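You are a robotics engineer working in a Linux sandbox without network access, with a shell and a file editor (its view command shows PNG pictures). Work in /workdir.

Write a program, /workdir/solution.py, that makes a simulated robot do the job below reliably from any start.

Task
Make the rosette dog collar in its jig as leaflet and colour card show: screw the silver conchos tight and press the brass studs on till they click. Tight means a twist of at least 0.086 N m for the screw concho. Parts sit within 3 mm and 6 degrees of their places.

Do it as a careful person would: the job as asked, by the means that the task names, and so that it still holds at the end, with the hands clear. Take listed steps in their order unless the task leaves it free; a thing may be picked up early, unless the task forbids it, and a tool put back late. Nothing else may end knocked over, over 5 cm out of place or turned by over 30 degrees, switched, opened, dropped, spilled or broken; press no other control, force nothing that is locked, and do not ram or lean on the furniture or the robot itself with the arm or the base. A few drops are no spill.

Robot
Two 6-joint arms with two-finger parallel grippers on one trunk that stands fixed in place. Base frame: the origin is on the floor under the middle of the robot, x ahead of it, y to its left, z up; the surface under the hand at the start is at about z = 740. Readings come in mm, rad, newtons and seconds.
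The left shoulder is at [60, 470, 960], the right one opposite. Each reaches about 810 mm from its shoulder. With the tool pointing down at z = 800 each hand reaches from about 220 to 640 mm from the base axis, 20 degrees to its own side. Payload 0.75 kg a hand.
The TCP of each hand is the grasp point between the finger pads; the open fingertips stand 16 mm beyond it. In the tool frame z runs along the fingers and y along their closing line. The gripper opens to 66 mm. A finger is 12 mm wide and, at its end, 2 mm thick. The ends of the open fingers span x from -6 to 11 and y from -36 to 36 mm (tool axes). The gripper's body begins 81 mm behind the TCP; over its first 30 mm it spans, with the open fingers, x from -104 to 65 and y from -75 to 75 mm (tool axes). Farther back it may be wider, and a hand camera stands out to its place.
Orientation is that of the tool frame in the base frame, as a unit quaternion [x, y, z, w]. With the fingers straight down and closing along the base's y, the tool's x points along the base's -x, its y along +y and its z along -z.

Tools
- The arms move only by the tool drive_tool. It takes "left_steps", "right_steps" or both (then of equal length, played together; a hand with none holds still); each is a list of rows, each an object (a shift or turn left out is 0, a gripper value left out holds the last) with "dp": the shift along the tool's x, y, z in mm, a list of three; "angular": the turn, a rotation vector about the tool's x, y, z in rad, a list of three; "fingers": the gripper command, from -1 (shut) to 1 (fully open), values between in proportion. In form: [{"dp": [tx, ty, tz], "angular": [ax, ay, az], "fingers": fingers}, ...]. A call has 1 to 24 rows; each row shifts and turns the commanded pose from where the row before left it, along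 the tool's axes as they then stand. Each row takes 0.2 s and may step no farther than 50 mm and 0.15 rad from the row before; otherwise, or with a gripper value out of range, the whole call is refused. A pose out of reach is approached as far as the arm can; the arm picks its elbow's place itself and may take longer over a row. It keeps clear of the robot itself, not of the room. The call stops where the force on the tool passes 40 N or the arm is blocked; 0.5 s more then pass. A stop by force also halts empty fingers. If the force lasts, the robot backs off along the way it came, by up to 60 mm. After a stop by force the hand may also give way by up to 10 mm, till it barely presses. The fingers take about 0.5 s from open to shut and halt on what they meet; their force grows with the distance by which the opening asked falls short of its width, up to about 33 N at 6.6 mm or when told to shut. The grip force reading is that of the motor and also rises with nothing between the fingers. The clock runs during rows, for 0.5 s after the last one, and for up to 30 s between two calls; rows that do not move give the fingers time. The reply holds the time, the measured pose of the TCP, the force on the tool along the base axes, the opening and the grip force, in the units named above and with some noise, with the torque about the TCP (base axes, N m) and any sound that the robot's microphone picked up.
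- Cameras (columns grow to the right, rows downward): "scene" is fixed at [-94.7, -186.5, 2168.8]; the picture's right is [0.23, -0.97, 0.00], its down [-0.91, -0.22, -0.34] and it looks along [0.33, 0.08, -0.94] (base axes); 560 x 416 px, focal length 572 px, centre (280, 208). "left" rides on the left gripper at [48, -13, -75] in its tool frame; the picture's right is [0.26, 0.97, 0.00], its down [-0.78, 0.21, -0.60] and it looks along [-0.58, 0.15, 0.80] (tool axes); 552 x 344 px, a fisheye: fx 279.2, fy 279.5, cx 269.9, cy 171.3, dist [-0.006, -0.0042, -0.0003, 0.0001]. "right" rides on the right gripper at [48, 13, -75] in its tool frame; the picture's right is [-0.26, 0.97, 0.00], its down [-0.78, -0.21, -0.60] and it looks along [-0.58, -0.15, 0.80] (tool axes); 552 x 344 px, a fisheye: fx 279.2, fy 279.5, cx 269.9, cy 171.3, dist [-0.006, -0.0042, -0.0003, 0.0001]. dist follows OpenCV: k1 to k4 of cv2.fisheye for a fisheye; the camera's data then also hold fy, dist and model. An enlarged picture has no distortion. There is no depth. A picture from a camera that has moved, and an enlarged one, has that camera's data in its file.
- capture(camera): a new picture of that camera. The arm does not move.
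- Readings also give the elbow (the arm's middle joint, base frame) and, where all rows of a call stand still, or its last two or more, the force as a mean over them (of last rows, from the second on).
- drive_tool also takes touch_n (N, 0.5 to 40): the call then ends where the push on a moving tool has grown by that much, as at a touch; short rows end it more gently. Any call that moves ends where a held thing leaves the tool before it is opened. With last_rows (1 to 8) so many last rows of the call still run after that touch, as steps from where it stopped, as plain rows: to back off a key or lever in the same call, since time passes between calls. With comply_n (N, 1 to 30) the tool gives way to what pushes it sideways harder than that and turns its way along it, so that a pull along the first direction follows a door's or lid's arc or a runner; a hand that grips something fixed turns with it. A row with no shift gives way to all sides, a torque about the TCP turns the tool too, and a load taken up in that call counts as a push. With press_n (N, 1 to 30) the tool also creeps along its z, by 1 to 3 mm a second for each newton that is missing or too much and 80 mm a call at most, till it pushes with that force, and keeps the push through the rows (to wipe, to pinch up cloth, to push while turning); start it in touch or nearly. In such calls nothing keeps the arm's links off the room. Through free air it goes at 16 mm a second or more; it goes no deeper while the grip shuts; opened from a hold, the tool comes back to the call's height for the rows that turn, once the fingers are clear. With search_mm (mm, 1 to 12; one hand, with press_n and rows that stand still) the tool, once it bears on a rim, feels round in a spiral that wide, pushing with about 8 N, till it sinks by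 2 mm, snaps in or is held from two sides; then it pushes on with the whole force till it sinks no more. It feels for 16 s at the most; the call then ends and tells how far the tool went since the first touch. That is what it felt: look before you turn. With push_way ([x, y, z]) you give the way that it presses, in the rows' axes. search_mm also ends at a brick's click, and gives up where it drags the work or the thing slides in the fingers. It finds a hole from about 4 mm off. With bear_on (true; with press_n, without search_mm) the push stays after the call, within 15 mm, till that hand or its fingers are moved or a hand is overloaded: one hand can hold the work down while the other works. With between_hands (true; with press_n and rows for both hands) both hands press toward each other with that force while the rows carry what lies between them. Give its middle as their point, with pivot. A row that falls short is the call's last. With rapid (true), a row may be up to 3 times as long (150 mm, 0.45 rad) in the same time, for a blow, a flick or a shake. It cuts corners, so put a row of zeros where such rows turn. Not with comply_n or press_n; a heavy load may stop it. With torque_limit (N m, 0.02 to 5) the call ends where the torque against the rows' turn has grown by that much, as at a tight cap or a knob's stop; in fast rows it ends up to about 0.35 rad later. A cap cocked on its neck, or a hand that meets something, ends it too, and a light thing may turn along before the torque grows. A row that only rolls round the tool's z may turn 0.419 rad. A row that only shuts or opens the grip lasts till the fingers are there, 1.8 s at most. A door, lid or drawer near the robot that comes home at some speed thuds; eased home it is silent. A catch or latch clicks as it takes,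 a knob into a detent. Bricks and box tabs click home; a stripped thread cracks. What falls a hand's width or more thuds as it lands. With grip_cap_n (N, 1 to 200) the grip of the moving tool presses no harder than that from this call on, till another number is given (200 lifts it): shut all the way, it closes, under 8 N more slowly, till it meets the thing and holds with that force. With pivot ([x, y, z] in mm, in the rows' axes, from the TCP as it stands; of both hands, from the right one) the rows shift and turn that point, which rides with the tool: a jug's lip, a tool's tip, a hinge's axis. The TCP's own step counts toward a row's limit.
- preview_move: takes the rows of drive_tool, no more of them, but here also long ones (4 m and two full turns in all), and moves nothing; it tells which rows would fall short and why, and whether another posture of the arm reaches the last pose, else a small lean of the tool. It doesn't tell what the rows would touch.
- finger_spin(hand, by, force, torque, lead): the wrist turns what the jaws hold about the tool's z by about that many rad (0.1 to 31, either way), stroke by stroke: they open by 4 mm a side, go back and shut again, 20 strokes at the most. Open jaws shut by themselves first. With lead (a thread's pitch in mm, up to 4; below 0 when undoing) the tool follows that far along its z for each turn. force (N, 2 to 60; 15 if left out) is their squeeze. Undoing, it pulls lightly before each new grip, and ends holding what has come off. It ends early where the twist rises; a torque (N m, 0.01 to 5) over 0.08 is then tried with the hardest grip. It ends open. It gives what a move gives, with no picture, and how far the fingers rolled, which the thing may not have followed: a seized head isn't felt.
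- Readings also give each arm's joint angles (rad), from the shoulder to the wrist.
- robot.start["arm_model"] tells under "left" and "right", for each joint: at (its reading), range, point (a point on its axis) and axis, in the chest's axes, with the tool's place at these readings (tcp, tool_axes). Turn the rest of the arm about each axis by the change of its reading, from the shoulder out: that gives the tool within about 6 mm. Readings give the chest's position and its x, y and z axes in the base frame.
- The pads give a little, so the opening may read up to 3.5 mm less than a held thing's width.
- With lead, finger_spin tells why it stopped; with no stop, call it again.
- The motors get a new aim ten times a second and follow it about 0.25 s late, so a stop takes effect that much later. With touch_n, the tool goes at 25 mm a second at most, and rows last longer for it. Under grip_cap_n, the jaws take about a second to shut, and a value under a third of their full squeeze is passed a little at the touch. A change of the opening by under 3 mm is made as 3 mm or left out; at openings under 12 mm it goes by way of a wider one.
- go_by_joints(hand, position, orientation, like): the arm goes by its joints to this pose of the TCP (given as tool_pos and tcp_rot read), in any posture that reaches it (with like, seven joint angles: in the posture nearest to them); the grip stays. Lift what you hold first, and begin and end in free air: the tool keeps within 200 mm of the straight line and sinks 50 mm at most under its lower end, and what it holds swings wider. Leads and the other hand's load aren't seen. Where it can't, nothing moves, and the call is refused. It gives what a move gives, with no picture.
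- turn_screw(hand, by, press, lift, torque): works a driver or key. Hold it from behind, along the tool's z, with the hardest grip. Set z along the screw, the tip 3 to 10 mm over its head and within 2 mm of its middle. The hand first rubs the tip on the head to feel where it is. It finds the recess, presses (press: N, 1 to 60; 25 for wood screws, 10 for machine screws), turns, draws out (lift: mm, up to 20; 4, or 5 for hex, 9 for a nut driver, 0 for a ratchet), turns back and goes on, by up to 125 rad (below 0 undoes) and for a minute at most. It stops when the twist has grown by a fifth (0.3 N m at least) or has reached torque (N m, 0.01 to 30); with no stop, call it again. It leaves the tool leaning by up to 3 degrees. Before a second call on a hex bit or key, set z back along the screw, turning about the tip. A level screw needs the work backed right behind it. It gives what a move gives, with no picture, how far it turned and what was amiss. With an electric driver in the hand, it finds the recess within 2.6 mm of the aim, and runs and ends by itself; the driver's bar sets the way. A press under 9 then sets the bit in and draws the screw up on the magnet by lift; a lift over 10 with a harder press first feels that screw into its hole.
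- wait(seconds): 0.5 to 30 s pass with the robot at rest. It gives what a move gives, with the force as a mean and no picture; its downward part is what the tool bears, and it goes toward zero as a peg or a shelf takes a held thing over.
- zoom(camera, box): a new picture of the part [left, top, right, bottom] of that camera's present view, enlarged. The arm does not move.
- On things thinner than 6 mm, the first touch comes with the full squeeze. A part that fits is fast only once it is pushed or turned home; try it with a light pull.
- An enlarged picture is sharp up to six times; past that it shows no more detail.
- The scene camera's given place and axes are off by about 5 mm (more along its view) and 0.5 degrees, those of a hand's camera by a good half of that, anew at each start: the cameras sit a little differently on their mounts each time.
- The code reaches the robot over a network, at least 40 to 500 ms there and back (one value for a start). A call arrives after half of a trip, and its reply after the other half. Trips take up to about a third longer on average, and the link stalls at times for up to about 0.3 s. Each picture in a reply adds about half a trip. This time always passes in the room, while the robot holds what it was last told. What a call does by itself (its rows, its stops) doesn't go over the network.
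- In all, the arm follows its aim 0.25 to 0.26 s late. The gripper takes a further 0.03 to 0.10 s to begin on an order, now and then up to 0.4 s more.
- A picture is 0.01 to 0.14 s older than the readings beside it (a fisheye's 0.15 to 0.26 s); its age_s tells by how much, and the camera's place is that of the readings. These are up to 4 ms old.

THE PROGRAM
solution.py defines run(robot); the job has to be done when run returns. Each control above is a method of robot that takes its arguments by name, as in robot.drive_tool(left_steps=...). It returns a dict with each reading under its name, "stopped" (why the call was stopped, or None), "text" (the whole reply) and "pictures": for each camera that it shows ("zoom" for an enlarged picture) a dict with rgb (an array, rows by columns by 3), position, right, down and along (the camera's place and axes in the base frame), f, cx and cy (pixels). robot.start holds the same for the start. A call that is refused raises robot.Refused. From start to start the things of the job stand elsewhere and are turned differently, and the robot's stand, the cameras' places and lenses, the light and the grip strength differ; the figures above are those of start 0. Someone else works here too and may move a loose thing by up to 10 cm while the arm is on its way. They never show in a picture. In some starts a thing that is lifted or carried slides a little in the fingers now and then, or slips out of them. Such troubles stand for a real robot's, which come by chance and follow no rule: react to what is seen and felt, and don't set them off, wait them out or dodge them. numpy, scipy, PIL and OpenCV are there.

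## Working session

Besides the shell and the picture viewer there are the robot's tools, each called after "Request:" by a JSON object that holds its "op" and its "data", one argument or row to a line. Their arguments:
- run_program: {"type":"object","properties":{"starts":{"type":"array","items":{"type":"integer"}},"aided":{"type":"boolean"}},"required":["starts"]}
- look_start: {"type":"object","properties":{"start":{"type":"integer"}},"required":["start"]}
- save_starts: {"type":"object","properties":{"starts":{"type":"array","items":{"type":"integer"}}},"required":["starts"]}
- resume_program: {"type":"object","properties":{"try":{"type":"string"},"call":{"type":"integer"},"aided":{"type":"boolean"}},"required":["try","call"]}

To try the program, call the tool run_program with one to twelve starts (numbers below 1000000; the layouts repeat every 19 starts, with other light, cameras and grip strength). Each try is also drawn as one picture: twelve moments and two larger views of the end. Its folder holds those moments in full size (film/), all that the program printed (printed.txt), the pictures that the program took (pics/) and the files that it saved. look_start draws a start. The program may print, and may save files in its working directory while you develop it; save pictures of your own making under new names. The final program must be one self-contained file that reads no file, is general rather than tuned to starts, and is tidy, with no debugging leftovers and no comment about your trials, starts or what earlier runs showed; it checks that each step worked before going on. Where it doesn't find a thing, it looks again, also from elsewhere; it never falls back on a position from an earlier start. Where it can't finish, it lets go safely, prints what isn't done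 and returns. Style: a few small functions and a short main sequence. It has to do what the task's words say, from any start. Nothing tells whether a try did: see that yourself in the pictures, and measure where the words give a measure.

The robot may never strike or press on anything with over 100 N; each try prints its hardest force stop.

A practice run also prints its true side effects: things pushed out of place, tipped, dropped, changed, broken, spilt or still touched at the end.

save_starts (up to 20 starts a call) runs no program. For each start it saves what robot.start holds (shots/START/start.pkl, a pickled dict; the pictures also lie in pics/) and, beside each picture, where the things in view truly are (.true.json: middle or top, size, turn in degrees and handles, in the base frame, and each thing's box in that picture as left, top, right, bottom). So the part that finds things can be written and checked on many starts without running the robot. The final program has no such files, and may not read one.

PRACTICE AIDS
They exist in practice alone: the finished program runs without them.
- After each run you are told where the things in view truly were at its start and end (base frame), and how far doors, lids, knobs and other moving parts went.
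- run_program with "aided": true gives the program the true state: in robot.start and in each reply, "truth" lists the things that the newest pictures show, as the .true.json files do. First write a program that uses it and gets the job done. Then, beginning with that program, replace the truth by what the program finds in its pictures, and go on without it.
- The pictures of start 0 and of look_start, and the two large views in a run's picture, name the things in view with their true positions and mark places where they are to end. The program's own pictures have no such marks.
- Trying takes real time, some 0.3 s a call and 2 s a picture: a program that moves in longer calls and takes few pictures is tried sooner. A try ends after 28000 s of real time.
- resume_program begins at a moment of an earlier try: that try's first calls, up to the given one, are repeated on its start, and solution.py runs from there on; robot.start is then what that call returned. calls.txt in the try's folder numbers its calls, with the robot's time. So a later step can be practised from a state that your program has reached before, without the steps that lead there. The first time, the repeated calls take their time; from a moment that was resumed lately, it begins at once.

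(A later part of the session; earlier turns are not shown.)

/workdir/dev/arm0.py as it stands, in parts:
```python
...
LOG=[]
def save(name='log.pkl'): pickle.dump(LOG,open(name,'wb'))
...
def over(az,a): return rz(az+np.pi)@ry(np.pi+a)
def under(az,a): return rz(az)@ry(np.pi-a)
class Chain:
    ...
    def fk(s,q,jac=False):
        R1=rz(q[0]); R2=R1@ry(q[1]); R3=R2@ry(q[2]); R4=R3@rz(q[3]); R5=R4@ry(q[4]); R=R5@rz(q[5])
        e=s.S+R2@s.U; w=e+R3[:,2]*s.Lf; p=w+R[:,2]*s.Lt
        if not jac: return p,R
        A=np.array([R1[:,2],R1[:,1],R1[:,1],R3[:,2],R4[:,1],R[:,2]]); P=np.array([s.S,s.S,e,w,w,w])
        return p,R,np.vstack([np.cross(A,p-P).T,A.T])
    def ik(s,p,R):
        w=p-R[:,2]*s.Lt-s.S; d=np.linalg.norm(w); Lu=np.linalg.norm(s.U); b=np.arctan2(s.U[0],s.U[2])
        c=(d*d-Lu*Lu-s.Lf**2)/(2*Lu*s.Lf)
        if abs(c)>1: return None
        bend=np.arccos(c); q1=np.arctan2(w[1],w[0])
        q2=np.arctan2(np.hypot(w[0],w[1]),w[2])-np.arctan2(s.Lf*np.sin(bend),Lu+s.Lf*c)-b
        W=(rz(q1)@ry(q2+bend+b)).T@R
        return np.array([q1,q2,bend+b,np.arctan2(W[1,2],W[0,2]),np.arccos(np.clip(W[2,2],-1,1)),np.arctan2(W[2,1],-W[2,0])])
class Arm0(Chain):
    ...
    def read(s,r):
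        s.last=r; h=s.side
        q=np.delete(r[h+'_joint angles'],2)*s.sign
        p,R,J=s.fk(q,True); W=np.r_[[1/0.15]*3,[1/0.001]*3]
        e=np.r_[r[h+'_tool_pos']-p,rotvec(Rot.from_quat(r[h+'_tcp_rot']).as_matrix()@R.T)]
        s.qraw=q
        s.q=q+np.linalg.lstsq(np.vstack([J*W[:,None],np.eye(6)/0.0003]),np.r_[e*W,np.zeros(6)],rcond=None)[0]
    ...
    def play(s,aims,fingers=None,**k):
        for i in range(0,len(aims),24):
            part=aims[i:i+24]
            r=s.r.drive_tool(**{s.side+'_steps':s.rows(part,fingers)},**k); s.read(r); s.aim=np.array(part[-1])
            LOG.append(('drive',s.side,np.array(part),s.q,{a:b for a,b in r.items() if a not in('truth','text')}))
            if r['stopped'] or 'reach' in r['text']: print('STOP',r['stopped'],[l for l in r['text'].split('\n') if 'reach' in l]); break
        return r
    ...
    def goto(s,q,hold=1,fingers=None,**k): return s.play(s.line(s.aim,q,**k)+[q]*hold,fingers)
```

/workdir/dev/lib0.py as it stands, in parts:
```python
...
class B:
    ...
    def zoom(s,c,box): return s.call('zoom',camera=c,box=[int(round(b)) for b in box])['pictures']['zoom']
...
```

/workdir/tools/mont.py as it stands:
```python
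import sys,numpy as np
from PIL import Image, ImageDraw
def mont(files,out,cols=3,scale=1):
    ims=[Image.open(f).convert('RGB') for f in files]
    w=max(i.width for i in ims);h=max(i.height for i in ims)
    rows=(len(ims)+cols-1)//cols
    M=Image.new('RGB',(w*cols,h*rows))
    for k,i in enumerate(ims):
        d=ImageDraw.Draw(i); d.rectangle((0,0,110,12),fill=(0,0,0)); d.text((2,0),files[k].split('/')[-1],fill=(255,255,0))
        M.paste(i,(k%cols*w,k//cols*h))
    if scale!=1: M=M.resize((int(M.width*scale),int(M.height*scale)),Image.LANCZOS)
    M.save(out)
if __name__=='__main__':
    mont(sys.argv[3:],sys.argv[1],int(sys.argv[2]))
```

```bash
cd /workdir && cat runs/013_start8/printed.txt | cut -c1-300
```

```text
still [ 0 -8  4  1  4  1] [0.958, -0.076, 0.277, 0.007] [516.8, 123.5, 874.6]
still [ 0 -8  2  1  4  1] [0.958, -0.075, 0.277, 0.007] [516.9, 123.4, 874.7]
still [ 0 -6  2  1  4  1] [0.958, -0.075, 0.277, 0.007] [517.1, 123.3, 874.7]
still [ 0 -6  2  1  4  1] [0.958, -0.075, 0.277, 0.007] [517.3, 123.3, 874.9]
tog [ 0 -6  1  4  4 34] [0.956, -0.093, 0.278, 0.001] [517.7, 123.4, 875.0]
tog [ 0 -6  1  4  4 -1] [0.958, -0.076, 0.278, 0.007] [517.8, 123.4, 874.9]
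tog [ 0 -6  1  6  2 31] [0.956, -0.092, 0.278, 0.003] [518.0, 123.1, 874.7]
tog [ 0 -6  1  6  2 -4] [0.957, -0.075, 0.279, 0.006] [518.1, 123.1, 874.6]
tog [ 0 -6  1  6  2 29] [0.956, -0.091, 0.278, 0.003] [518.0, 123.1, 874.4]
tog [ 0 -5  1  6  2 -4] [0.957, -0.075, 0.279, 0.006] [518.0, 123.1, 874.2]
tog [ 0 -5  2  6  2 29] [0.956, -0.091, 0.278, 0.003] [517.8, 123.0, 874.2]
tog [ 0 -5  2  4  0 -4] [0.958, -0.075, 0.278, 0.007] [517.7, 122.9, 874.1]
0.0 [ 0 -5  2  4  0 -4] [0.958, -0.075, 0.278, 0.007] [517.7, 122.9, 873.9]
1.5 [ 0 -5  2  4  0 -4] [0.958, -0.075, 0.278, 0.007] [517.7, 122.9, 873.8]
3.0 [ 0 -5  2  4  0 -4] [0.958, -0.075, 0.278, 0.007] [517.6, 122.9, 873.7]
4.5 [ 0 -5  2  6  0 -4] [0.958, -0.075, 0.278, 0.007] [517.7, 122.9, 873.6]
6.0 [ 0 -5  2  4  0  3] [0.957, -0.078, 0.278, 0.006] [517.7, 122.9, 873.4]
7.5 [ 0 -3  2  4  0  5] [0.957, -0.079, 0.278, 0.006] [517.6, 122.9, 873.3]
9.0 [ 0 -3  2  4  0  5] [0.957, -0.079, 0.278, 0.006] [517.7, 122.9, 873.1]
10.5 [ 0 -3  2  4  0  5] [0.957, -0.079, 0.278, 0.006] [517.7, 122.9, 873.1]
12.0 [ 0 -3  2  4  0  5] [0.957, -0.079, 0.278, 0.006] [517.5, 123.0, 873.1]
13.5 [ 0 -3  2  4  0 12] [0.957, -0.083, 0.277, 0.005] [517.5, 123.0, 873.0]
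15.0 [ 0 -3  2  4  0 12] [0.957, -0.083, 0.277, 0.005] [517.5, 123.1, 872.8]
16.5 [ 0 -3  2  4  0 12] [0.957, -0.083, 0.277, 0.005] [517.4, 123.1, 872.6]
18.0 [ 0 -3  2  4 -1 12] [0.957, -0.083, 0.277, 0.005] [517.4, 123.1, 872.3]
19.5 [ 0 -3  2  2 -1 22] [0.957, -0.087, 0.276, 0.004] [517.3, 123.0, 872.1]
21.0 [ 0 -3  2  2 -1 22] [0.957, -0.087, 0.276, 0.004] [517.3, 123.0, 872.1]
22.5 [ 0 -3  2  2 -1 22] [0.957, -0.087, 0.276, 0.004] [517.4, 123.0, 872.1]
24.0 [ 0 -1  2  2 -1 22] [0.957, -0.087, 0.276, 0.004] [517.5, 123.0, 872.1]
25.5 [ 2 -1  2  2 -1 22] [0.957, -0.087, 0.276, 0.004] [517.6, 123.0, 872.1]
27.0 [ 2 -1  1  1  0 29] [0.957, -0.09, 0.276, 0.003] [517.5, 123.1, 872.0]
28.5 [ 2 -1  1  1  2 29] [0.957, -0.09, 0.276, 0.002] [517.5, 123.4, 872.0]
30.0 [ 2 -1  1  1  2 29] [0.957, -0.09, 0.276, 0.002] [517.5, 123.3, 872.1]
31.5 [ 2 -1  1  1  2 29] [0.957, -0.09, 0.276, 0.002] [517.6, 123.2, 872.1]
33.0 [ 0 -1 -1  1  4 29] [0.957, -0.09, 0.276, 0.002] [517.6, 123.1, 872.1]
34.5 [ 0 -1 -1  1  4 39] [0.957, -0.093, 0.276, 0.002] [517.6, 123.0, 872.1]
36.0 [ 0 -1 -1  1  4 39] [0.957, -0.093, 0.276, 0.002] [517.7, 122.9, 872.2]
37.5 [ 0 -1 -3  1  4 39] [0.957, -0.093, 0.276, 0.002] [517.7, 122.8, 872.2]
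39.0 [ 0  1 -3  1  4 39] [0.957, -0.093, 0.276, 0.002] [517.8, 122.8, 872.2]
40.5 [ 0  1 -3  1  4 39] [0.957, -0.093, 0.276, 0.002] [517.8, 122.7, 872.3]
42.0 [ 2  1 -3 -1  4 46] [0.956, -0.097, 0.275, 0.0] [517.8, 122.7, 872.2]
43.5 [ 2  1 -3 -1  4 46] [0.956, -0.097, 0.275, 0.0] [517.8, 122.8, 872.0]
45.0 [ 2  1 -3 -1  4 46] [0.956, -0.097, 0.275, 0.0] [517.8, 122.8, 871.9]
46.5 [ 2  1 -3 -1  4 46] [0.956, -0.097, 0.275, 0.0] [517.8, 122.9, 871.8]
48.0 [ 2  1 -3 -1  4 46] [0.956, -0.097, 0.275, 0.0] [517.8, 123.0, 871.8]
49.5 [ 2  1 -3 -1  4 53] [0.956, -0.1, 0.276, -0.001] [517.9, 123.2, 871.9]
51.0 [ 2  1 -3 -1  4 53] [0.956, -0.1, 0.276, -0.001] [517.9, 123.2, 871.8]
52.5 [ 2  1 -3 -3  4 57] [0.956, -0.101, 0.275, -0.001] [517.7, 123.0, 871.7]
54.0 [ 2  1 -3 -3  4 57] [0.956, -0.101, 0.275, -0.001] [517.8, 122.9, 871.8]
55.5 [ 2  1 -3 -3  4 57] [0.956, -0.101, 0.275, -0.001] [517.9, 122.9, 871.9]
57.0 [ 2  1 -5 -3  4 66] [0.956, -0.105, 0.275, -0.001] [517.9, 122.8, 871.9]
58.5 [ 2  1 -3 -3  4 66] [0.956, -0.105, 0.275, -0.001] [517.9, 122.9, 871.7]
every row is in reach
['stopped', 'text', 'every row is in reach', 'pictures']
left hand would fall short: row 1 (row 1: joint 2 at its end (1 is at the shoulder); short by 703.0 mm and 0.0 rad; no clear posture reaches the last pose from here)
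```

```bash
cd /workdir && cat > dev/e8.py <<'E'
def run(robot):
    a=Arm0(robot,'left')
    p=np.array([520,120,900.]); az=np.arctan2(p[1]-470,p[0]-60)
    q=a.ik(p,over(az+0.5,0.6))
    a.goto(q); a.goto(q+[0,0.05,0,0,0,0]); q=a.aim.copy()
    robot.wait(seconds=30); robot.wait(seconds=30)
    for j in (5,4):
      out=[]
      for k in range(22):
        t=q.copy(); t[j]-=0.06; a.play([t])
        t=q.copy(); t[j]+=0.001*k; a.play([t,t,t]); out.append(((a.qraw-t)*1000).round())
      print(np.array(out).astype(int).T)
    out=[]
    for k in range(30):
        t=q.copy(); t[5]+=0.0015*k
        p,R=a.fk(t); u=a.ik(p+[0,0,1.5],R); a.play([u,t,t]); out.append(((a.qraw-t)*1000).round())
    print(np.array(out).astype(int).T)
    save()
E
cat dev/arm0.py dev/e8.py > solution.py
```

```text
(no output)
```

Request:
{"op": "run_program", "data": {
  "starts": [8]
}}

```text
start 8: the program ran to its end; ended at 190 s after 123 calls; force stops 0; side effects: none; picture: runs/014_start8/film.png
truly, at the start (base frame, mm): face strap middle [518.0, -7.0, 756.0], turned -89.0 degrees; large leather rosette middle [498.0, 324.0, 760.0], turned -86.0 degrees; large leather rosette middle [503.0, 266.0, 760.0], turned -86.0 degrees; large leather rosette middle [494.0, 382.0, 760.0], turned -86.0 degrees; small leather rosette middle [443.0, 262.0, 760.0], turned -86.0 degrees; small leather rosette middle [434.0, 377.0, 760.0], turned -86.0 degrees; small leather rosette middle [438.0, 319.0, 760.0], turned -86.0 degrees; screw concho middle [532.0, -299.0, 745.0], turned -35.0 degrees; screw concho middle [452.0, -113.0, 745.0], turned 28.0 degrees; screw concho middle [412.0, -196.0, 745.0], turned 39.0 degrees; brass stud middle [385.0, -58.0, 746.0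], turned 134.0 degrees; brass stud middle [440.0, 92.0, 746.0], turned 132.0 degrees; brass stud middle [670.0, -139.0, 746.0], turned 78.0 degrees; brass stud middle [479.0, -274.0, 746.0], turned 138.0 degrees; brass stud middle [412.0, 137.0, 746.0], turned -52.0 degrees; brass stud middle [468.0, 55.0, 746.0], turned -8.0 degrees
truly, at the end (base frame, mm): face strap middle [518.0, -7.0, 756.0], turned -89.0 degrees; large leather rosette middle [498.0, 324.0, 760.0], turned -86.0 degrees; large leather rosette middle [503.0, 266.0, 760.0], turned -86.0 degrees; large leather rosette middle [494.0, 382.0, 760.0], turned -86.0 degrees; small leather rosette middle [443.0, 262.0, 760.0], turned -86.0 degrees; small leather rosette middle [434.0, 377.0, 760.0], turned -86.0 degrees; small leather rosette middle [438.0, 319.0, 760.0], turned -86.0 degrees; screw concho middle [532.0, -299.0, 745.0], turned -35.0 degrees; screw concho middle [452.0, -113.0, 745.0], turned 28.0 degrees; screw concho middle [412.0, -196.0, 745.0], turned 39.0 degrees; brass stud middle [385.0, -58.0, 746.0], turned 134.0 degrees; brass stud middle [440.0, 92.0, 746.0], turned 132.0 degrees; brass stud middle [670.0, -139.0, 746.0], turned 78.0 degrees; brass stud middle [479.0, -274.0, 746.0], turned 138.0 degrees; brass stud middle [412.0, 137.0, 746.0], turned -52.0 degrees; brass stud middle [468.0, 55.0, 746.0], turned -8.0 degrees
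[[  0   0   0   0   0   0   0   0   0   0   0   0   0   0   0   0   0   0   0   0   0   0]
 [  2   2   4   4   4   4   4   4   4   4   4   4   4   4   4   4   4   4   4   4   6   6]
 [ -1  -3  -3  -3  -3  -1  -1  -1  -3  -1  -1  -1  -1   1   1   1  -1  -1  -1  -1  -3  -3]
 [  6   2   4   4   1   4   4   4   1   1   1  -1   2   2   4   1   1   4  -1   6   4   4]
 [  7   4   7   4   4   0   2   6   6   2   4   2   2   2   2   4   4   2   4   2   4   6]
 [-13   0  -8  -9   1  -9 -10 -11  -3   1  -4  -5  -6 -10  -6   0  -3  -5   2  -9  -8  -8]]
[[ 0  0  0  0  0  0  0  2  2  0  0  0  0  0  0  0  0  0  0  0  0  0]
 [ 6  6  6  6  6  6  6  6  6  6  6  6  6  6  6  6  6  6  6  6  6  6]
 [-3 -3 -3 -3 -3 -3 -3 -3 -5 -5 -3 -3 -1 -1 -1 -1  1  1  1 -1 -1 -1]
 [ 2  1  4  1  1  1  2 -3 -1 -3 -1  1  2  4  8  9  4 -1  2  4  4 -1]
 [-5  3  0  8  0 -5  0  2  3 -2 -4 -2  1  0 -3 -4 -3 -1  2 -1  0  4]
 [ 3  1 -4 -1  1 -1 -2  5  1  5 -1 -1 -1 -2 -2 -9 -4  1 -4 -4 -1 -1]]
[[ 0  0  0  0  0  0  0  0  0  0  0  0  0  0  0  0  0  0  0  0  0  0  0  0  2  2  2  2  2  2]
 [ 6  6  6  6  6  6  6  6  6  6  6  6  6  6  6  6  6  6  6  6  6  6  6  6  6  6  6  6  6  6]
 [-3 -3 -3 -3 -3 -3 -3 -3 -3 -3 -3 -3 -3 -3 -3 -3 -3 -1 -1 -1 -1 -1 -3 -3 -5 -5 -5 -5 -5 -5]
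 [ 1  1  1  1  1  1  1  1  1  1  2  2  2  2  2  2  2  2  2  2  2 -5 -6 -6 -6 -6 -3 -3 -3 -3]
 [ 9  9  9  9  7  7  7  7  7  6  6  6  6  6  4  4  4  0  0  0  0  6  7  7  7  7  7  7  7  7]
 [-1 -2  2  1 -1 -2 -4 -2 -4 -5 -7 -4 -5 -6 -4 -5 -5 -5 -5 -4 -6  8 10  7  7  6  2  5  3  2]]
```

```bash
cd /workdir
cat > dev/e9.py <<'E'
def shot(a,box=None):
    r=a.r.capture(camera=a.side) if box is None else a.r.zoom(camera=a.side,box=box)
    c=list(r['pictures'].values())[0]; LOG.append(('pic',a.side,a.q.copy(),c,r.get('truth'),a.last[a.side+'_grip_width'])); return c
def run(robot):
    T=robot.start['truth']; sx=[t for t in T if t['name']=='face strap']
    x0=sx[0]['centre'][0]+75 if sx else 450
    A={h:Arm0(robot,h) for h in('left','right')}
    def park(a):
        sg=1 if a.side=='left' else -1
        a.goto(a.ik(np.array([330,sg*520,1020.]),under(0,0)))
    for a in A.values(): park(a)
    for h,a in A.items():
        sg=1 if h=='left' else -1
        for (dx,y,z,psi,ln) in [(-100,330,930,60,33),(-90,150,930,30,33),(-50,120,880,15,33),(-30,200,840,45,33),(-30,100,820,12,35),(-40,150,860,-15,33),(-60,220,870,-50,33),(-130,150,880,-60,20)]:
            p=np.array([x0+dx,sg*y,z*1.]); az=np.arctan2(p[1]-a.S[1],p[0]-a.S[0])
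            q=a.ik(p,over(az+sg*np.radians(psi),np.radians(ln)))
            if q is None or q[2]<0.5 or q[4]<0.2 or abs(q[5])>2.98 or abs(q[3])>2.9: print('skip',h,dx,y,q); continue
            if abs(q[5]-a.aim[5])>2.5:
                m=a.aim.copy(); m[1]-=0.35; m[2]+=0.1; a.goto(m); m=q.copy(); m[1]-=0.35; m[2]+=0.1; a.goto(m)
            a.goto(q,hold=2); shot(a)
        for f in (-1,-0.3,0.4):
            a.play([a.aim]*6,fingers=f); shot(a); 
        a.play([a.aim]*4,fingers=1)
        m=a.aim.copy(); m[1]-=0.35; a.goto(m); park(a)
    save()
E
cat dev/arm0.py dev/e9.py > solution.py
```

```text
(no output)
```

Request:
{"op": "run_program", "data": {
  "starts": [8,1],
  "aided": true
}}

```text
start 8: the program ran to its end; ended at 101 s after 60 calls; force stops 0; side effects: none; picture: runs/015_start8/film.png
truly, at the start (base frame, mm): face strap middle [518.0, -7.0, 756.0], turned -89.0 degrees; large leather rosette middle [498.0, 324.0, 760.0], turned -86.0 degrees; large leather rosette middle [503.0, 266.0, 760.0], turned -86.0 degrees; large leather rosette middle [494.0, 382.0, 760.0], turned -86.0 degrees; small leather rosette middle [443.0, 262.0, 760.0], turned -86.0 degrees; small leather rosette middle [434.0, 377.0, 760.0], turned -86.0 degrees; small leather rosette middle [438.0, 319.0, 760.0], turned -86.0 degrees; screw concho middle [532.0, -299.0, 745.0], turned -35.0 degrees; screw concho middle [452.0, -113.0, 745.0], turned 28.0 degrees; screw concho middle [412.0, -196.0, 745.0], turned 39.0 degrees; brass stud middle [385.0, -58.0, 746.0], turned 134.0 degrees; brass stud middle [440.0, 92.0, 746.0], turned 132.0 degrees; brass stud middle [670.0, -139.0, 746.0], turned 78.0 degrees; brass stud middle [479.0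, -274.0, 746.0], turned 138.0 degrees; brass stud middle [412.0, 137.0, 746.0], turned -52.0 degrees; brass stud middle [468.0, 55.0, 746.0], turned -8.0 degrees
truly, at the end (base frame, mm): face strap middle [518.0, -7.0, 756.0], turned -89.0 degrees; large leather rosette middle [498.0, 324.0, 760.0], turned -86.0 degrees; large leather rosette middle [503.0, 266.0, 760.0], turned -86.0 degrees; large leather rosette middle [494.0, 382.0, 760.0], turned -86.0 degrees; small leather rosette middle [443.0, 262.0, 760.0], turned -86.0 degrees; small leather rosette middle [434.0, 377.0, 760.0], turned -86.0 degrees; small leather rosette middle [438.0, 319.0, 760.0], turned -86.0 degrees; screw concho middle [532.0, -299.0, 745.0], turned -35.0 degrees; screw concho middle [452.0, -113.0, 745.0], turned 28.0 degrees; screw concho middle [412.0, -196.0, 745.0], turned 39.0 degrees; brass stud middle [385.0, -58.0, 746.0], turned 134.0 degrees; brass stud middle [440.0, 92.0, 746.0], turned 132.0 degrees; brass stud middle [670.0, -139.0, 746.0], turned 78.0 degrees; brass stud middle [479.0, -274.0, 746.0], turned 138.0 degrees; brass stud middle [412.0, 137.0, 746.0], turned -52.0 degrees; brass stud middle [468.0, 55.0, 746.0], turned -8.0 degrees

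start 1: the program ran to its end; ended at 102 s after 62 calls; force stops 0; side effects: none; picture: runs/015_start1/film.png
truly, at the start (base frame, mm): face strap middle [342.0, 31.0, 756.0], turned -88.0 degrees; large leather rosette middle [342.0, 311.0, 760.0], turned -103.0 degrees; large leather rosette middle [329.0, 255.0, 760.0], turned -103.0 degrees; large leather rosette middle [356.0, 368.0, 760.0], turned -103.0 degrees; small leather rosette middle [271.0, 269.0, 760.0], turned -103.0 degrees; small leather rosette middle [297.0, 382.0, 760.0], turned -103.0 degrees; small leather rosette middle [284.0, 325.0, 760.0], turned -103.0 degrees; screw concho middle [317.0, -243.0, 745.0], turned 10.0 degrees; screw concho middle [411.0, -391.0, 745.0], turned -170.0 degrees; screw concho middle [280.0, -202.0, 745.0], turned 30.0 degrees; brass stud middle [468.0, 367.0, 746.0], turned -83.0 degrees; brass stud middle [391.0, -47.0, 746.0], turned -108.0 degrees; brass stud middle [261.0, -14.0, 746.0], turned 43.0 degrees; brass stud middle [359.0, -166.0, 746.0], turned -148.0 degrees; brass stud middle [240.0, 151.0, 746.0], turned -132.0 degrees; brass stud middle [284.0, 151.0, 746.0], turned -114.0 degrees
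truly, at the end (base frame, mm): face strap middle [342.0, 31.0, 756.0], turned -88.0 degrees; large leather rosette middle [342.0, 311.0, 760.0], turned -103.0 degrees; large leather rosette middle [329.0, 255.0, 760.0], turned -103.0 degrees; large leather rosette middle [356.0, 368.0, 760.0], turned -103.0 degrees; small leather rosette middle [271.0, 269.0, 760.0], turned -103.0 degrees; small leather rosette middle [297.0, 382.0, 760.0], turned -103.0 degrees; small leather rosette middle [284.0, 325.0, 760.0], turned -103.0 degrees; screw concho middle [317.0, -243.0, 745.0], turned 10.0 degrees; screw concho middle [411.0, -391.0, 745.0], turned -170.0 degrees; screw concho middle [280.0, -202.0, 745.0], turned 30.0 degrees; brass stud middle [391.0, -47.0, 746.0], turned -108.0 degrees; brass stud middle [261.0, -14.0, 746.0], turned 43.0 degrees; brass stud middle [359.0, -166.0, 746.0], turned -148.0 degrees; brass stud middle [240.0, 151.0, 746.0], turned -132.0 degrees; brass stud middle [284.0, 151.0, 746.0], turned -114.0 degrees; letter n slug middle [332.0, -630.0, 751.0], turned -90.0 degrees
```

```bash
cd /workdir; ls runs/015_start8/pics | head -8; python3 tools/mont.py /tmp/m.png 3 $(ls runs/015_start8/pics/*left.png | sed -n 2,13p)
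```

```text
000_left.json
000_left.png
000_right.json
000_right.png
000_scene.json
000_scene.png
006_left.json
006_left.png
```

View /tmp/m.png

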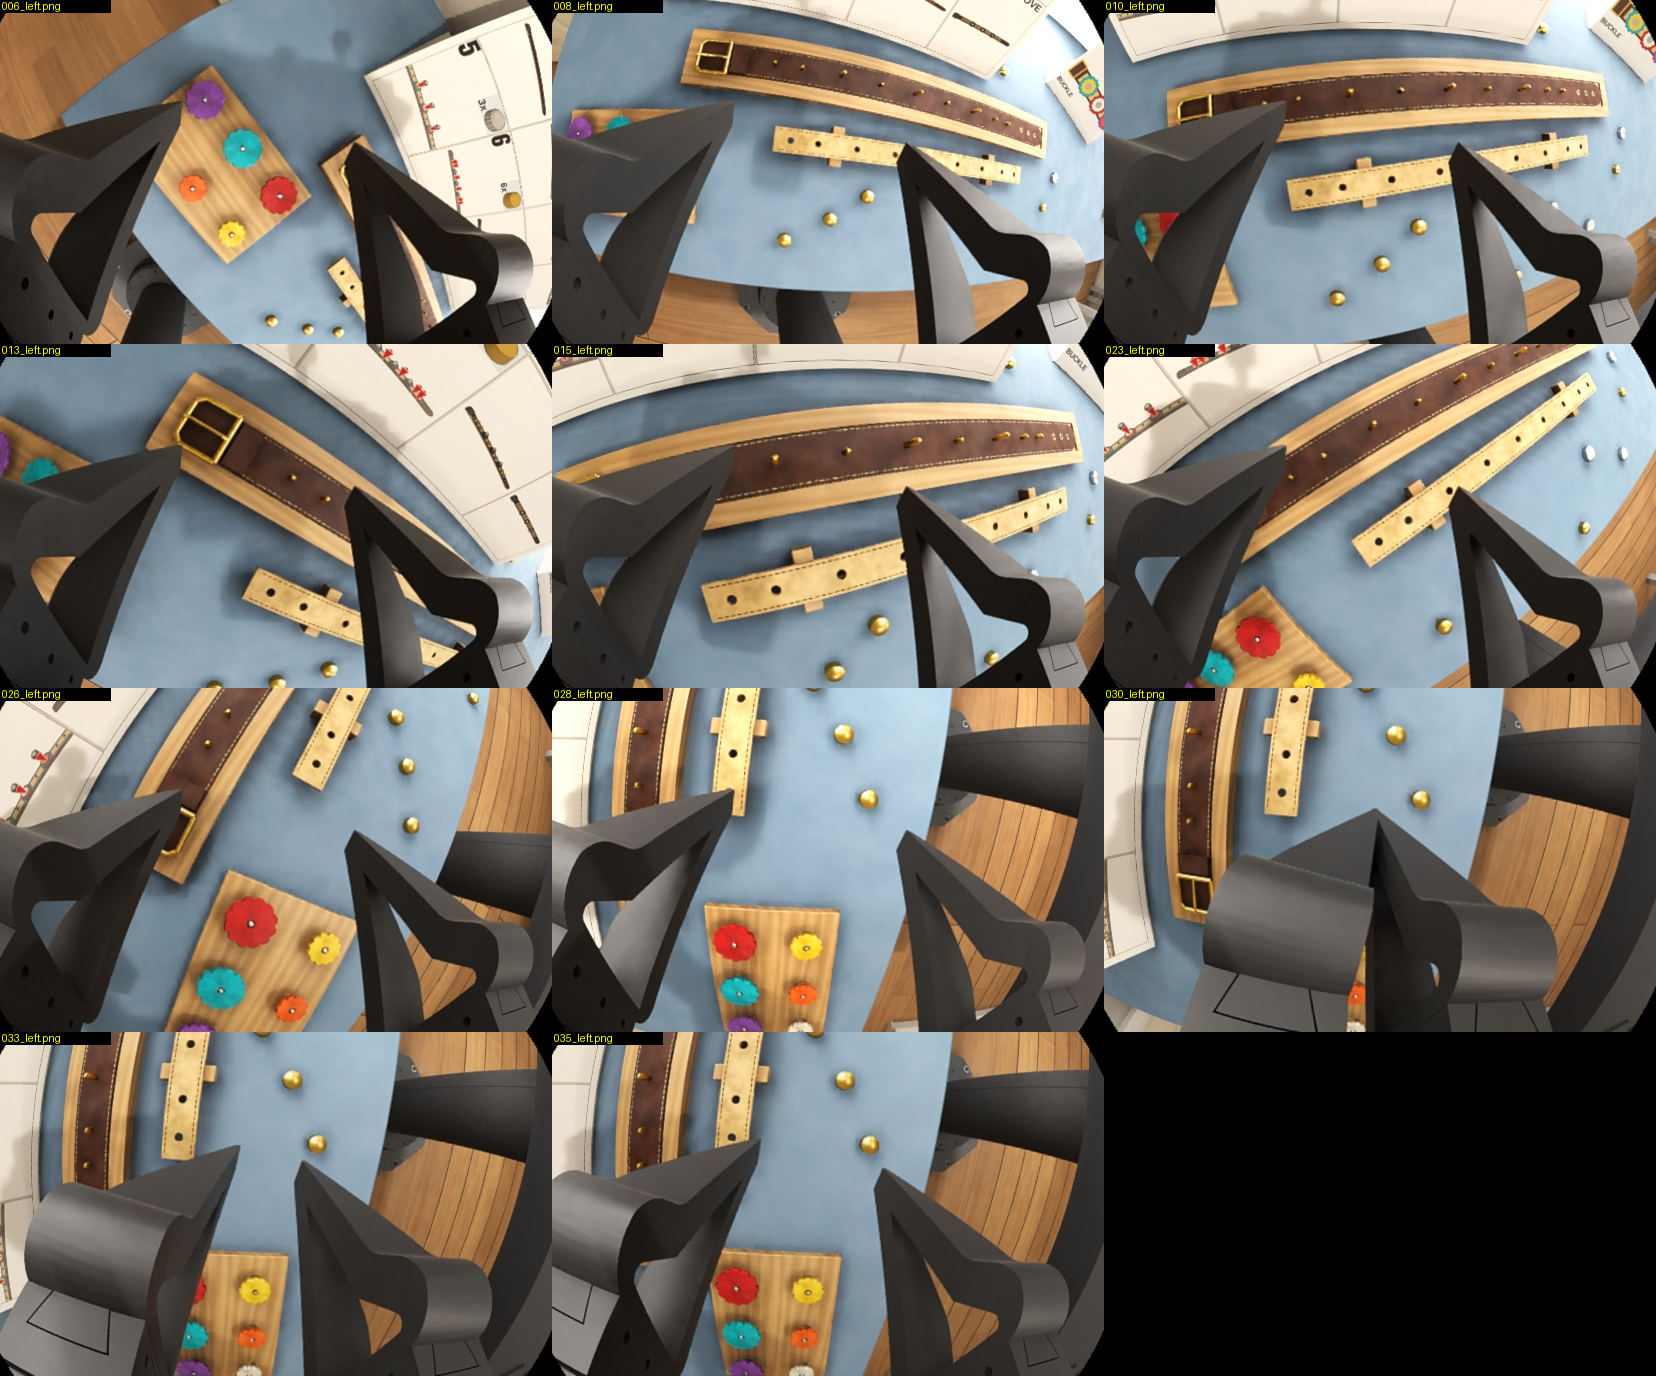

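```bash
cd /workdir && python3 - <<'E'
import json,cv2,numpy as np,glob
from PIL import Image
np.set_printoptions(linewidth=200,suppress=True,precision=2)
d=json.load(open(glob.glob('shots/3/pics/*left.true.json')[0])); print(str(d)[:500])
tiles=[]
for s in range(19):
    for h in('left','right'):
        tiles.append(cv2.resize(np.array(Image.open(glob.glob(f'shots/{s}/pics/*{h}.png')[0]).convert('RGB')),(276,172),interpolation=cv2.INTER_AREA))
tiles+= [tiles[0]*0]*4
Image.fromarray(np.vstack([np.hstack(tiles[i:i+6]) for i in range(0,42,6)])).save('/tmp/m.png')
E
```

```text
{'time_s': 0.0, 'things': [{'name': 'face strap', 'centre': [439.0, -32.0, 756.0], 'size': [336.0, 24.0, 4.0], 'yaw': -89.0, 'tilt': 0, 'foot_top_z': [754.0, 758.0], 'box': [62, 73, 265, 139]}, {'name': 'large leather rosette', 'centre': [443.0, 243.0, 760.0], 'size': [38.0, 38.0, 4.0], 'yaw': -114.0, 'tilt': 0, 'foot_top_z': [758.0, 762.0], 'box': [315, 131, 338, 152]}, {'name': 'large leather rosette', 'centre': [419.0, 190.0, 760.0], 'size': [38.0, 38.0, 4.0], 'yaw': -114.0, 'tilt': 0, 'foot_
```

View /tmp/m.png

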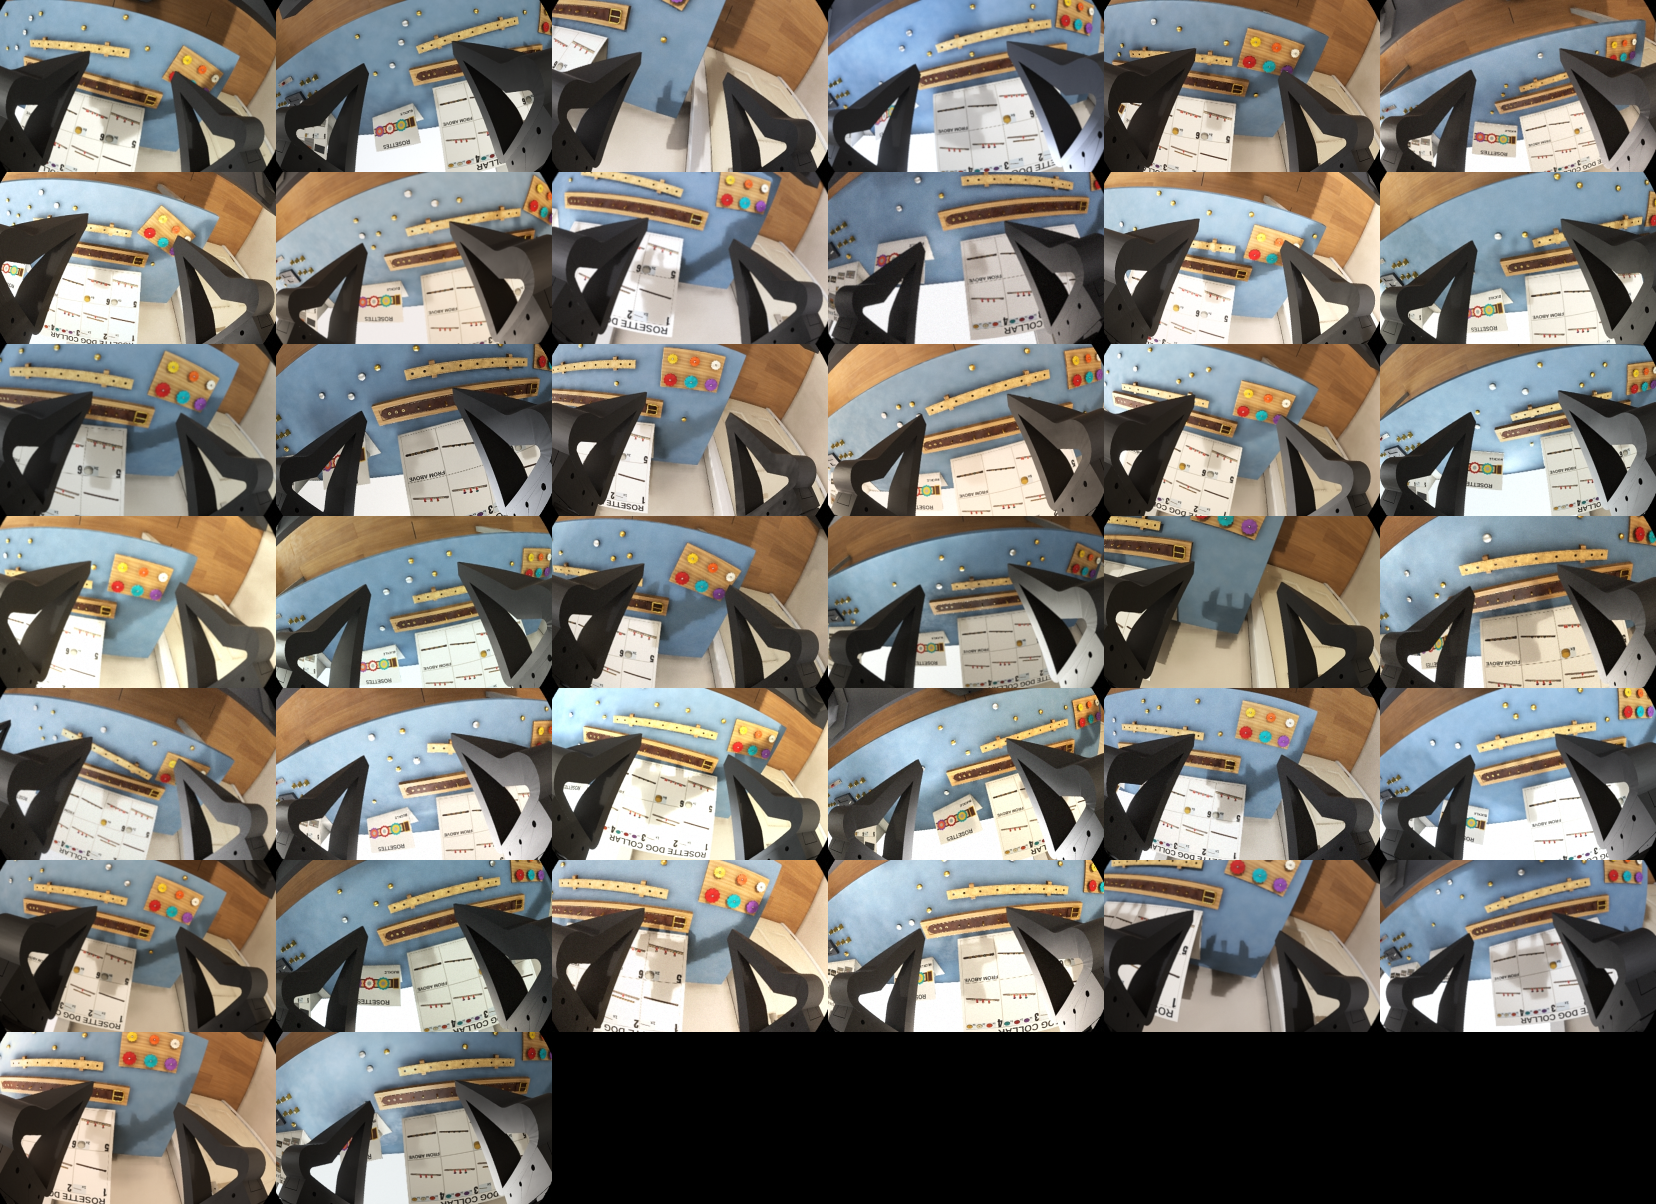

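```bash
mkdir -p /workdir/src && cd /workdir && cat > src/a_geom.py <<'E'
"""Make the rosette dog collar: face strap, large and small rosettes, conchos, studs."""
import cv2
import numpy as np
from scipy import ndimage
from scipy.spatial.transform import Rotation

# ---------------------------------------------------------------- the kit (mm)
TABLE = 740.0
RAIL, COLLAR = TABLE + 14.5, TABLE + 16.0
JIG_HALF, JIG_ENDS = 29.8, (-265.0, 244.2)
POSTS = np.array([152, 125, 85, 42.5, 0, -42.5, -85, -125, -152])    # from the buckle on
LONG = (2, 4, 6)
POST_TOPS = COLLAR + np.array([17.4 if i in LONG else 8.4 for i in range(9)])
UP = np.array([0.0, 0.0, 1.0])


# ---------------------------------------------------------------- geometry
def rz(a):
    c, s = np.cos(a), np.sin(a)
    return np.array([[c, -s, 0], [s, c, 0], [0, 0, 1.0]])


def ry(a):
    c, s = np.cos(a), np.sin(a)
    return np.array([[c, 0, s], [0, 1.0, 0], [-s, 0, c]])


def turn(vector):
    return Rotation.from_rotvec(vector).as_matrix()


def rotvec(matrix):
    return Rotation.from_matrix(matrix).as_rotvec()


def norm(v):
    return np.linalg.norm(v, axis=-1)


def unit(v):
    return v / norm(v)[..., None]


def leaning(heading, lean):
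    """Tool axes with the fingers leaning toward a heading and the camera above them."""
    return rz(heading + np.pi) @ ry(np.pi + lean)


def robust_fit(residuals, x, steps, prior, scale, rounds=5):
    """Gauss-Newton with Cauchy weights; prior is (mean, spread) of x."""
    x = np.array(x, float)
    mean, spread = prior
    for _ in range(rounds):
        r = residuals(x)
        slope = np.array([(residuals(x + d) - r) / d.sum() for d in np.diag(steps)]).T
        weighted = slope.T / (scale ** 2 + r ** 2)
        x -= np.linalg.solve(weighted @ slope + np.diag(1.0 / np.square(spread)),
                             weighted @ r + (x - mean) / np.square(spread))
    return x


def finger_points(width, side):
    """Points on the outline of one finger, in tool axes."""
    z = np.array([16, 10, 2, -9, -22, -38, -52, -64, -75.0])
    half = np.interp(-z, [-16, 38, 52, 75], [6, 22, 30, 21])
    thick = np.interp(-z, [-16, 9, 39], [2, 12, 20])
    return np.array([[sx * h, side * (width / 2 + sy * t), k] for k, h, t in zip(z, half, thick)
                     for sx in (-1, 0, 1) for sy in (0, 1)])


class Chain:
    """Kinematics of one arm, with all joints counted the way of the right arm."""

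    def __init__(self, start, side):
        model = start['arm_model'][side]
        points = np.array(model['point'])
        way = np.sign(model['axis'][0][2])
        self.signs = np.array([way, 1, 1, way, 1, way])
        at = np.delete(model['at'], 2) * self.signs
        self.shoulder = points[1] + start['chest position']
        self.upper = (rz(at[0]) @ ry(at[1])).T @ (points[3] - points[1]) * [1, 0, 1]
        self.fore, self.tool = norm(points[5] - points[3]), norm(model['tcp'] - points[5])

    def frames(self, q):
        """Place and axes of the tool, and a point and direction for each joint."""
        base = rz(q[0])
        fore = base @ ry(q[1] + q[2])
        rolled = fore @ rz(q[3])
        axes = rolled @ ry(q[4]) @ rz(q[5])
        elbow = self.shoulder + base @ ry(q[1]) @ self.upper
        wrist = elbow + fore[:, 2] * self.fore
        points = np.array([self.shoulder, self.shoulder, elbow, wrist, wrist, wrist])
        ways = np.array([UP, base[:, 1], base[:, 1], fore[:, 2], rolled[:, 1], axes[:, 2]])
        return wrist + axes[:, 2] * self.tool, axes, points, ways

    def forward(self, q):
        return self.frames(q)[:2]

    def jacobian(self, q):
        place, _, points, ways = self.frames(q)
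        return np.vstack([np.cross(ways, place - points).T, ways.T])

    def loads(self, q):
        """The arm's own weight on each joint, as a lever in metres."""
        place, _, points, ways = self.frames(q)
        links = np.array([points[2] - points[1], points[3] - points[2], place - points[3]])
        shares = np.array([[0, 0, 0], [1, .62, .25], [0, .62, .25], [0, 0, .25], [0, 0, .25], [0, 0, 0]])
        return (np.cross(shares @ links, -UP) * ways).sum(1) / 1000

    def inverse(self, place, axes):
        wrist = place - axes[:, 2] * self.tool - self.shoulder
        upper, skew = norm(self.upper), np.arctan2(self.upper[0], self.upper[2])
        cosine = (wrist @ wrist - upper ** 2 - self.fore ** 2) / (2 * upper * self.fore)
        bend = np.arccos(np.clip(cosine, -1, 1))
        base = np.arctan2(wrist[1], wrist[0])
        lift = (np.arctan2(np.hypot(*wrist[:2]), wrist[2]) - skew
                - np.arctan2(self.fore * np.sin(bend), upper + self.fore * np.cos(bend)))
        rest = (rz(base) @ ry(lift + bend + skew)).T @ axes
        return np.array([base, lift, bend + skew, np.arctan2(rest[1, 2], rest[0, 2]),
                         np.arccos(np.clip(rest[2, 2], -1, 1)), np.arctan2(rest[2, 1], -rest[2, 0])])

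E
cat > src/b_view.py <<'E'

# ---------------------------------------------------------------- pictures
class View:
    """One picture, with its camera placed where the arm's calibration says it is."""

    def __init__(self, picture, arm):
        self.picture, self.arm, self.q, self.width = picture, arm, arm.q.copy(), arm.width
        self.rgb = picture['rgb']
        self.fisheye = picture.get('model') == 'fisheye'
        place, axes = arm.chain.forward(self.q)
        self.mount = axes.T @ (picture['position'] - place)
        self.gaze = axes.T @ np.column_stack([picture[k] for k in ('right', 'down', 'along')])
        self.locate()

    def locate(self, errors=None):
        errors = self.arm.errors if errors is None else errors
        self.tcp, self.tool = self.arm.true_pose(self.q, errors)
        self.eye = self.tcp + self.tool @ (self.mount + errors[6:9])
        self.axes = self.tool @ turn(errors[9:12]) @ self.gaze

    def project(self, points):
        c = self.picture
        x, y, z = np.moveaxis((points - self.eye) @ self.axes, -1, 0)
        if self.fisheye:
            off = np.hypot(x, y) + 1e-9
            angle = np.arctan2(off, z)
            gain = angle * np.polyval([*c['dist'][::-1], 1], angle ** 2) / off
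        else:
            gain = 1 / np.maximum(z, 1e-3)
        return np.stack([c['cx'] + c['f'] * gain * x, c['cy'] + c.get('fy', c['f']) * gain * y], -1)

    def hidden(self):
        """Mask of the pixels behind the fingers or outside the lens' circle."""
        mask = (self.rgb.max(2) < 6).astype(np.uint8)
        for side in (-1, 1):
            outline = self.project(self.tcp + finger_points(self.width, side) @ self.tool.T)
            for i in range(0, len(outline) - 6, 6):
                cv2.fillConvexPoly(mask, cv2.convexHull(outline[i:i + 12].clip(-5e3, 5e3).astype(np.int32)), 1)
        return mask

    def logs(self, blur=0.7):
        """Logarithms of red, green and blue: their differences do not depend on shade."""
        return np.log(cv2.GaussianBlur(self.rgb.astype(np.float32), (0, 0), blur) + 4)

    def sample(self, image, points, outside=0):
        """The values of a picture-sized array at points of the room."""
        uv = self.project(points).astype(np.float32)
        return cv2.remap(image, uv[..., 0], uv[..., 1], cv2.INTER_LINEAR, borderValue=(outside,) * 3)


def grid(middle, half, step, z):
    """Points of a level rectangle; rows run along x and columns along y."""
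    xs, ys = (m + np.arange(-h, h + step / 2, step) for m, h in zip(middle, half))
    return np.stack(np.meshgrid(xs, ys, [z], indexing='ij'), -1)[:, :, 0]


WARM, DARK, YELLOW = (1, 0, -1), (0, -1, 0), (0, 2, -2)     # mixes of log red, green and blue


def jig_outline(jig, eye, with_posts):
    """Edge points of jig, collar and posts: place, outward direction and what fades outward."""
    edges = []
    for side in (-1, 1):
        facing = side * (eye[0] - jig[0]) > JIG_HALF
        for y in np.arange(JIG_ENDS[0] + 8, JIG_ENDS[1] - 4, 7):
            edges.append((side * JIG_HALF, y, TABLE if facing else RAIL, side, 0, *WARM))
        inner = (16.5, RAIL) if side * (eye[0] - jig[0]) > -150 else (14.7, COLLAR)
        for y in np.arange(-220, 180, 7):
            edges.append((side * inner[0], y, inner[1], side, 0, *DARK))
        end = JIG_ENDS[side > 0]
        for x in np.arange(-26, 27, 3):
            edges.append((x, end, TABLE if side * (eye[1] - jig[1] - end) > 0 else RAIL, 0, side, *WARM))
    edges = np.array(edges)
    return edges[:, :3] + [*jig, 0], np.c_[edges[:, 3:5], np.zeros(len(edges))], edges[:, 5:]


def trace_edges(view, points, outward, mixes, reach):
    """Look across each expected edge; gives which were found, their pixels and normals."""
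    pixels = view.project(points)
    along = view.project(points + np.cross(outward, UP)) - pixels
    normals = unit(along[:, ::-1] * [-1, 1])
    normals *= np.sign(((view.project(points + outward) - pixels) * normals).sum(1))[:, None]
    offsets = np.arange(-reach - 2, reach + 2.1, 0.5)
    u, v = (pixels[:, None] + offsets[:, None] * normals[:, None]).astype(np.float32).transpose(2, 0, 1)
    profile = (cv2.remap(view.logs(), u, v, cv2.INTER_LINEAR) * mixes[:, None]).sum(2)
    covered = cv2.remap(cv2.dilate(view.hidden(), np.ones((21, 21))), u, v, cv2.INTER_NEAREST, borderValue=1)
    fall = -ndimage.gaussian_filter1d(profile, 1.2, axis=1, order=1) * 2
    best = np.argmax((fall * (1 - 0.3 * (offsets / reach) ** 2))[:, 4:-4], 1) + 4
    rows = np.arange(len(points))
    before, peak, after = (fall[rows, best + k] for k in (-1, 0, 1))
    found = (peak > 0.06) & (peak >= np.maximum(before, after)) & (covered[rows, best] == 0)
    shift = offsets[best] + 0.25 * (before - after) / np.minimum(before - 2 * peak + after, -1e-9)
    return found, pixels + shift[:, None] * normals, normals

E
cat > dev/load.py <<'E'
import sys,pickle,glob,numpy as np
np.set_printoptions(linewidth=200,suppress=True,precision=2)
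for f in sorted(glob.glob('/workdir/src/[a-y]_*.py')): exec(compile(open(f).read(),f,'exec'))
from PIL import Image
def show(tiles,cols,name='/tmp/m.png',scale=1):
    h=max(t.shape[0] for t in tiles); w=max(t.shape[1] for t in tiles); rows=-(-len(tiles)//cols)
    M=np.zeros((h*rows,w*cols,3),np.uint8)
    for i,t in enumerate(tiles):
        if t.ndim==2: t=np.dstack([t]*3)
        M[i//cols*h:i//cols*h+t.shape[0],i%cols*w:i%cols*w+t.shape[1]]=np.clip(t,0,255)
    if scale!=1: M=cv2.resize(M,None,fx=scale,fy=scale,interpolation=cv2.INTER_AREA)
    Image.fromarray(M).save(name)
E
cat > dev/t3.py <<'E'
exec(open('/workdir/dev/load.py').read())
class FA:
    def __init__(s,st,h): s.chain=Chain(st,h); s.errors=np.zeros(16)
    def true_pose(s,q,e): return s.chain.forward(q+e[:6]+np.r_[0,e[12:16],0]*s.chain.loads(q))
st=pickle.load(open('shots/8/start.pkl','rb'))
L=pickle.load(open('runs/015_start8/log.pkl','rb'))
A={h:FA(st,h) for h in('left','right')}; T=[]
for l in L:
    if l[0]=='pic':
        a=A[l[1]]; a.q=l[2]; a.width=l[5]; v=View(l[3],a); im=v.rgb.copy(); m=v.hidden(); im[m>0]=im[m>0]//2+[0,100,0]; T.append(im)
show([T[i] for i in(1,8,9,12,19,20)],3)
E
python3 dev/t3.py
```

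```text
(no output)
```

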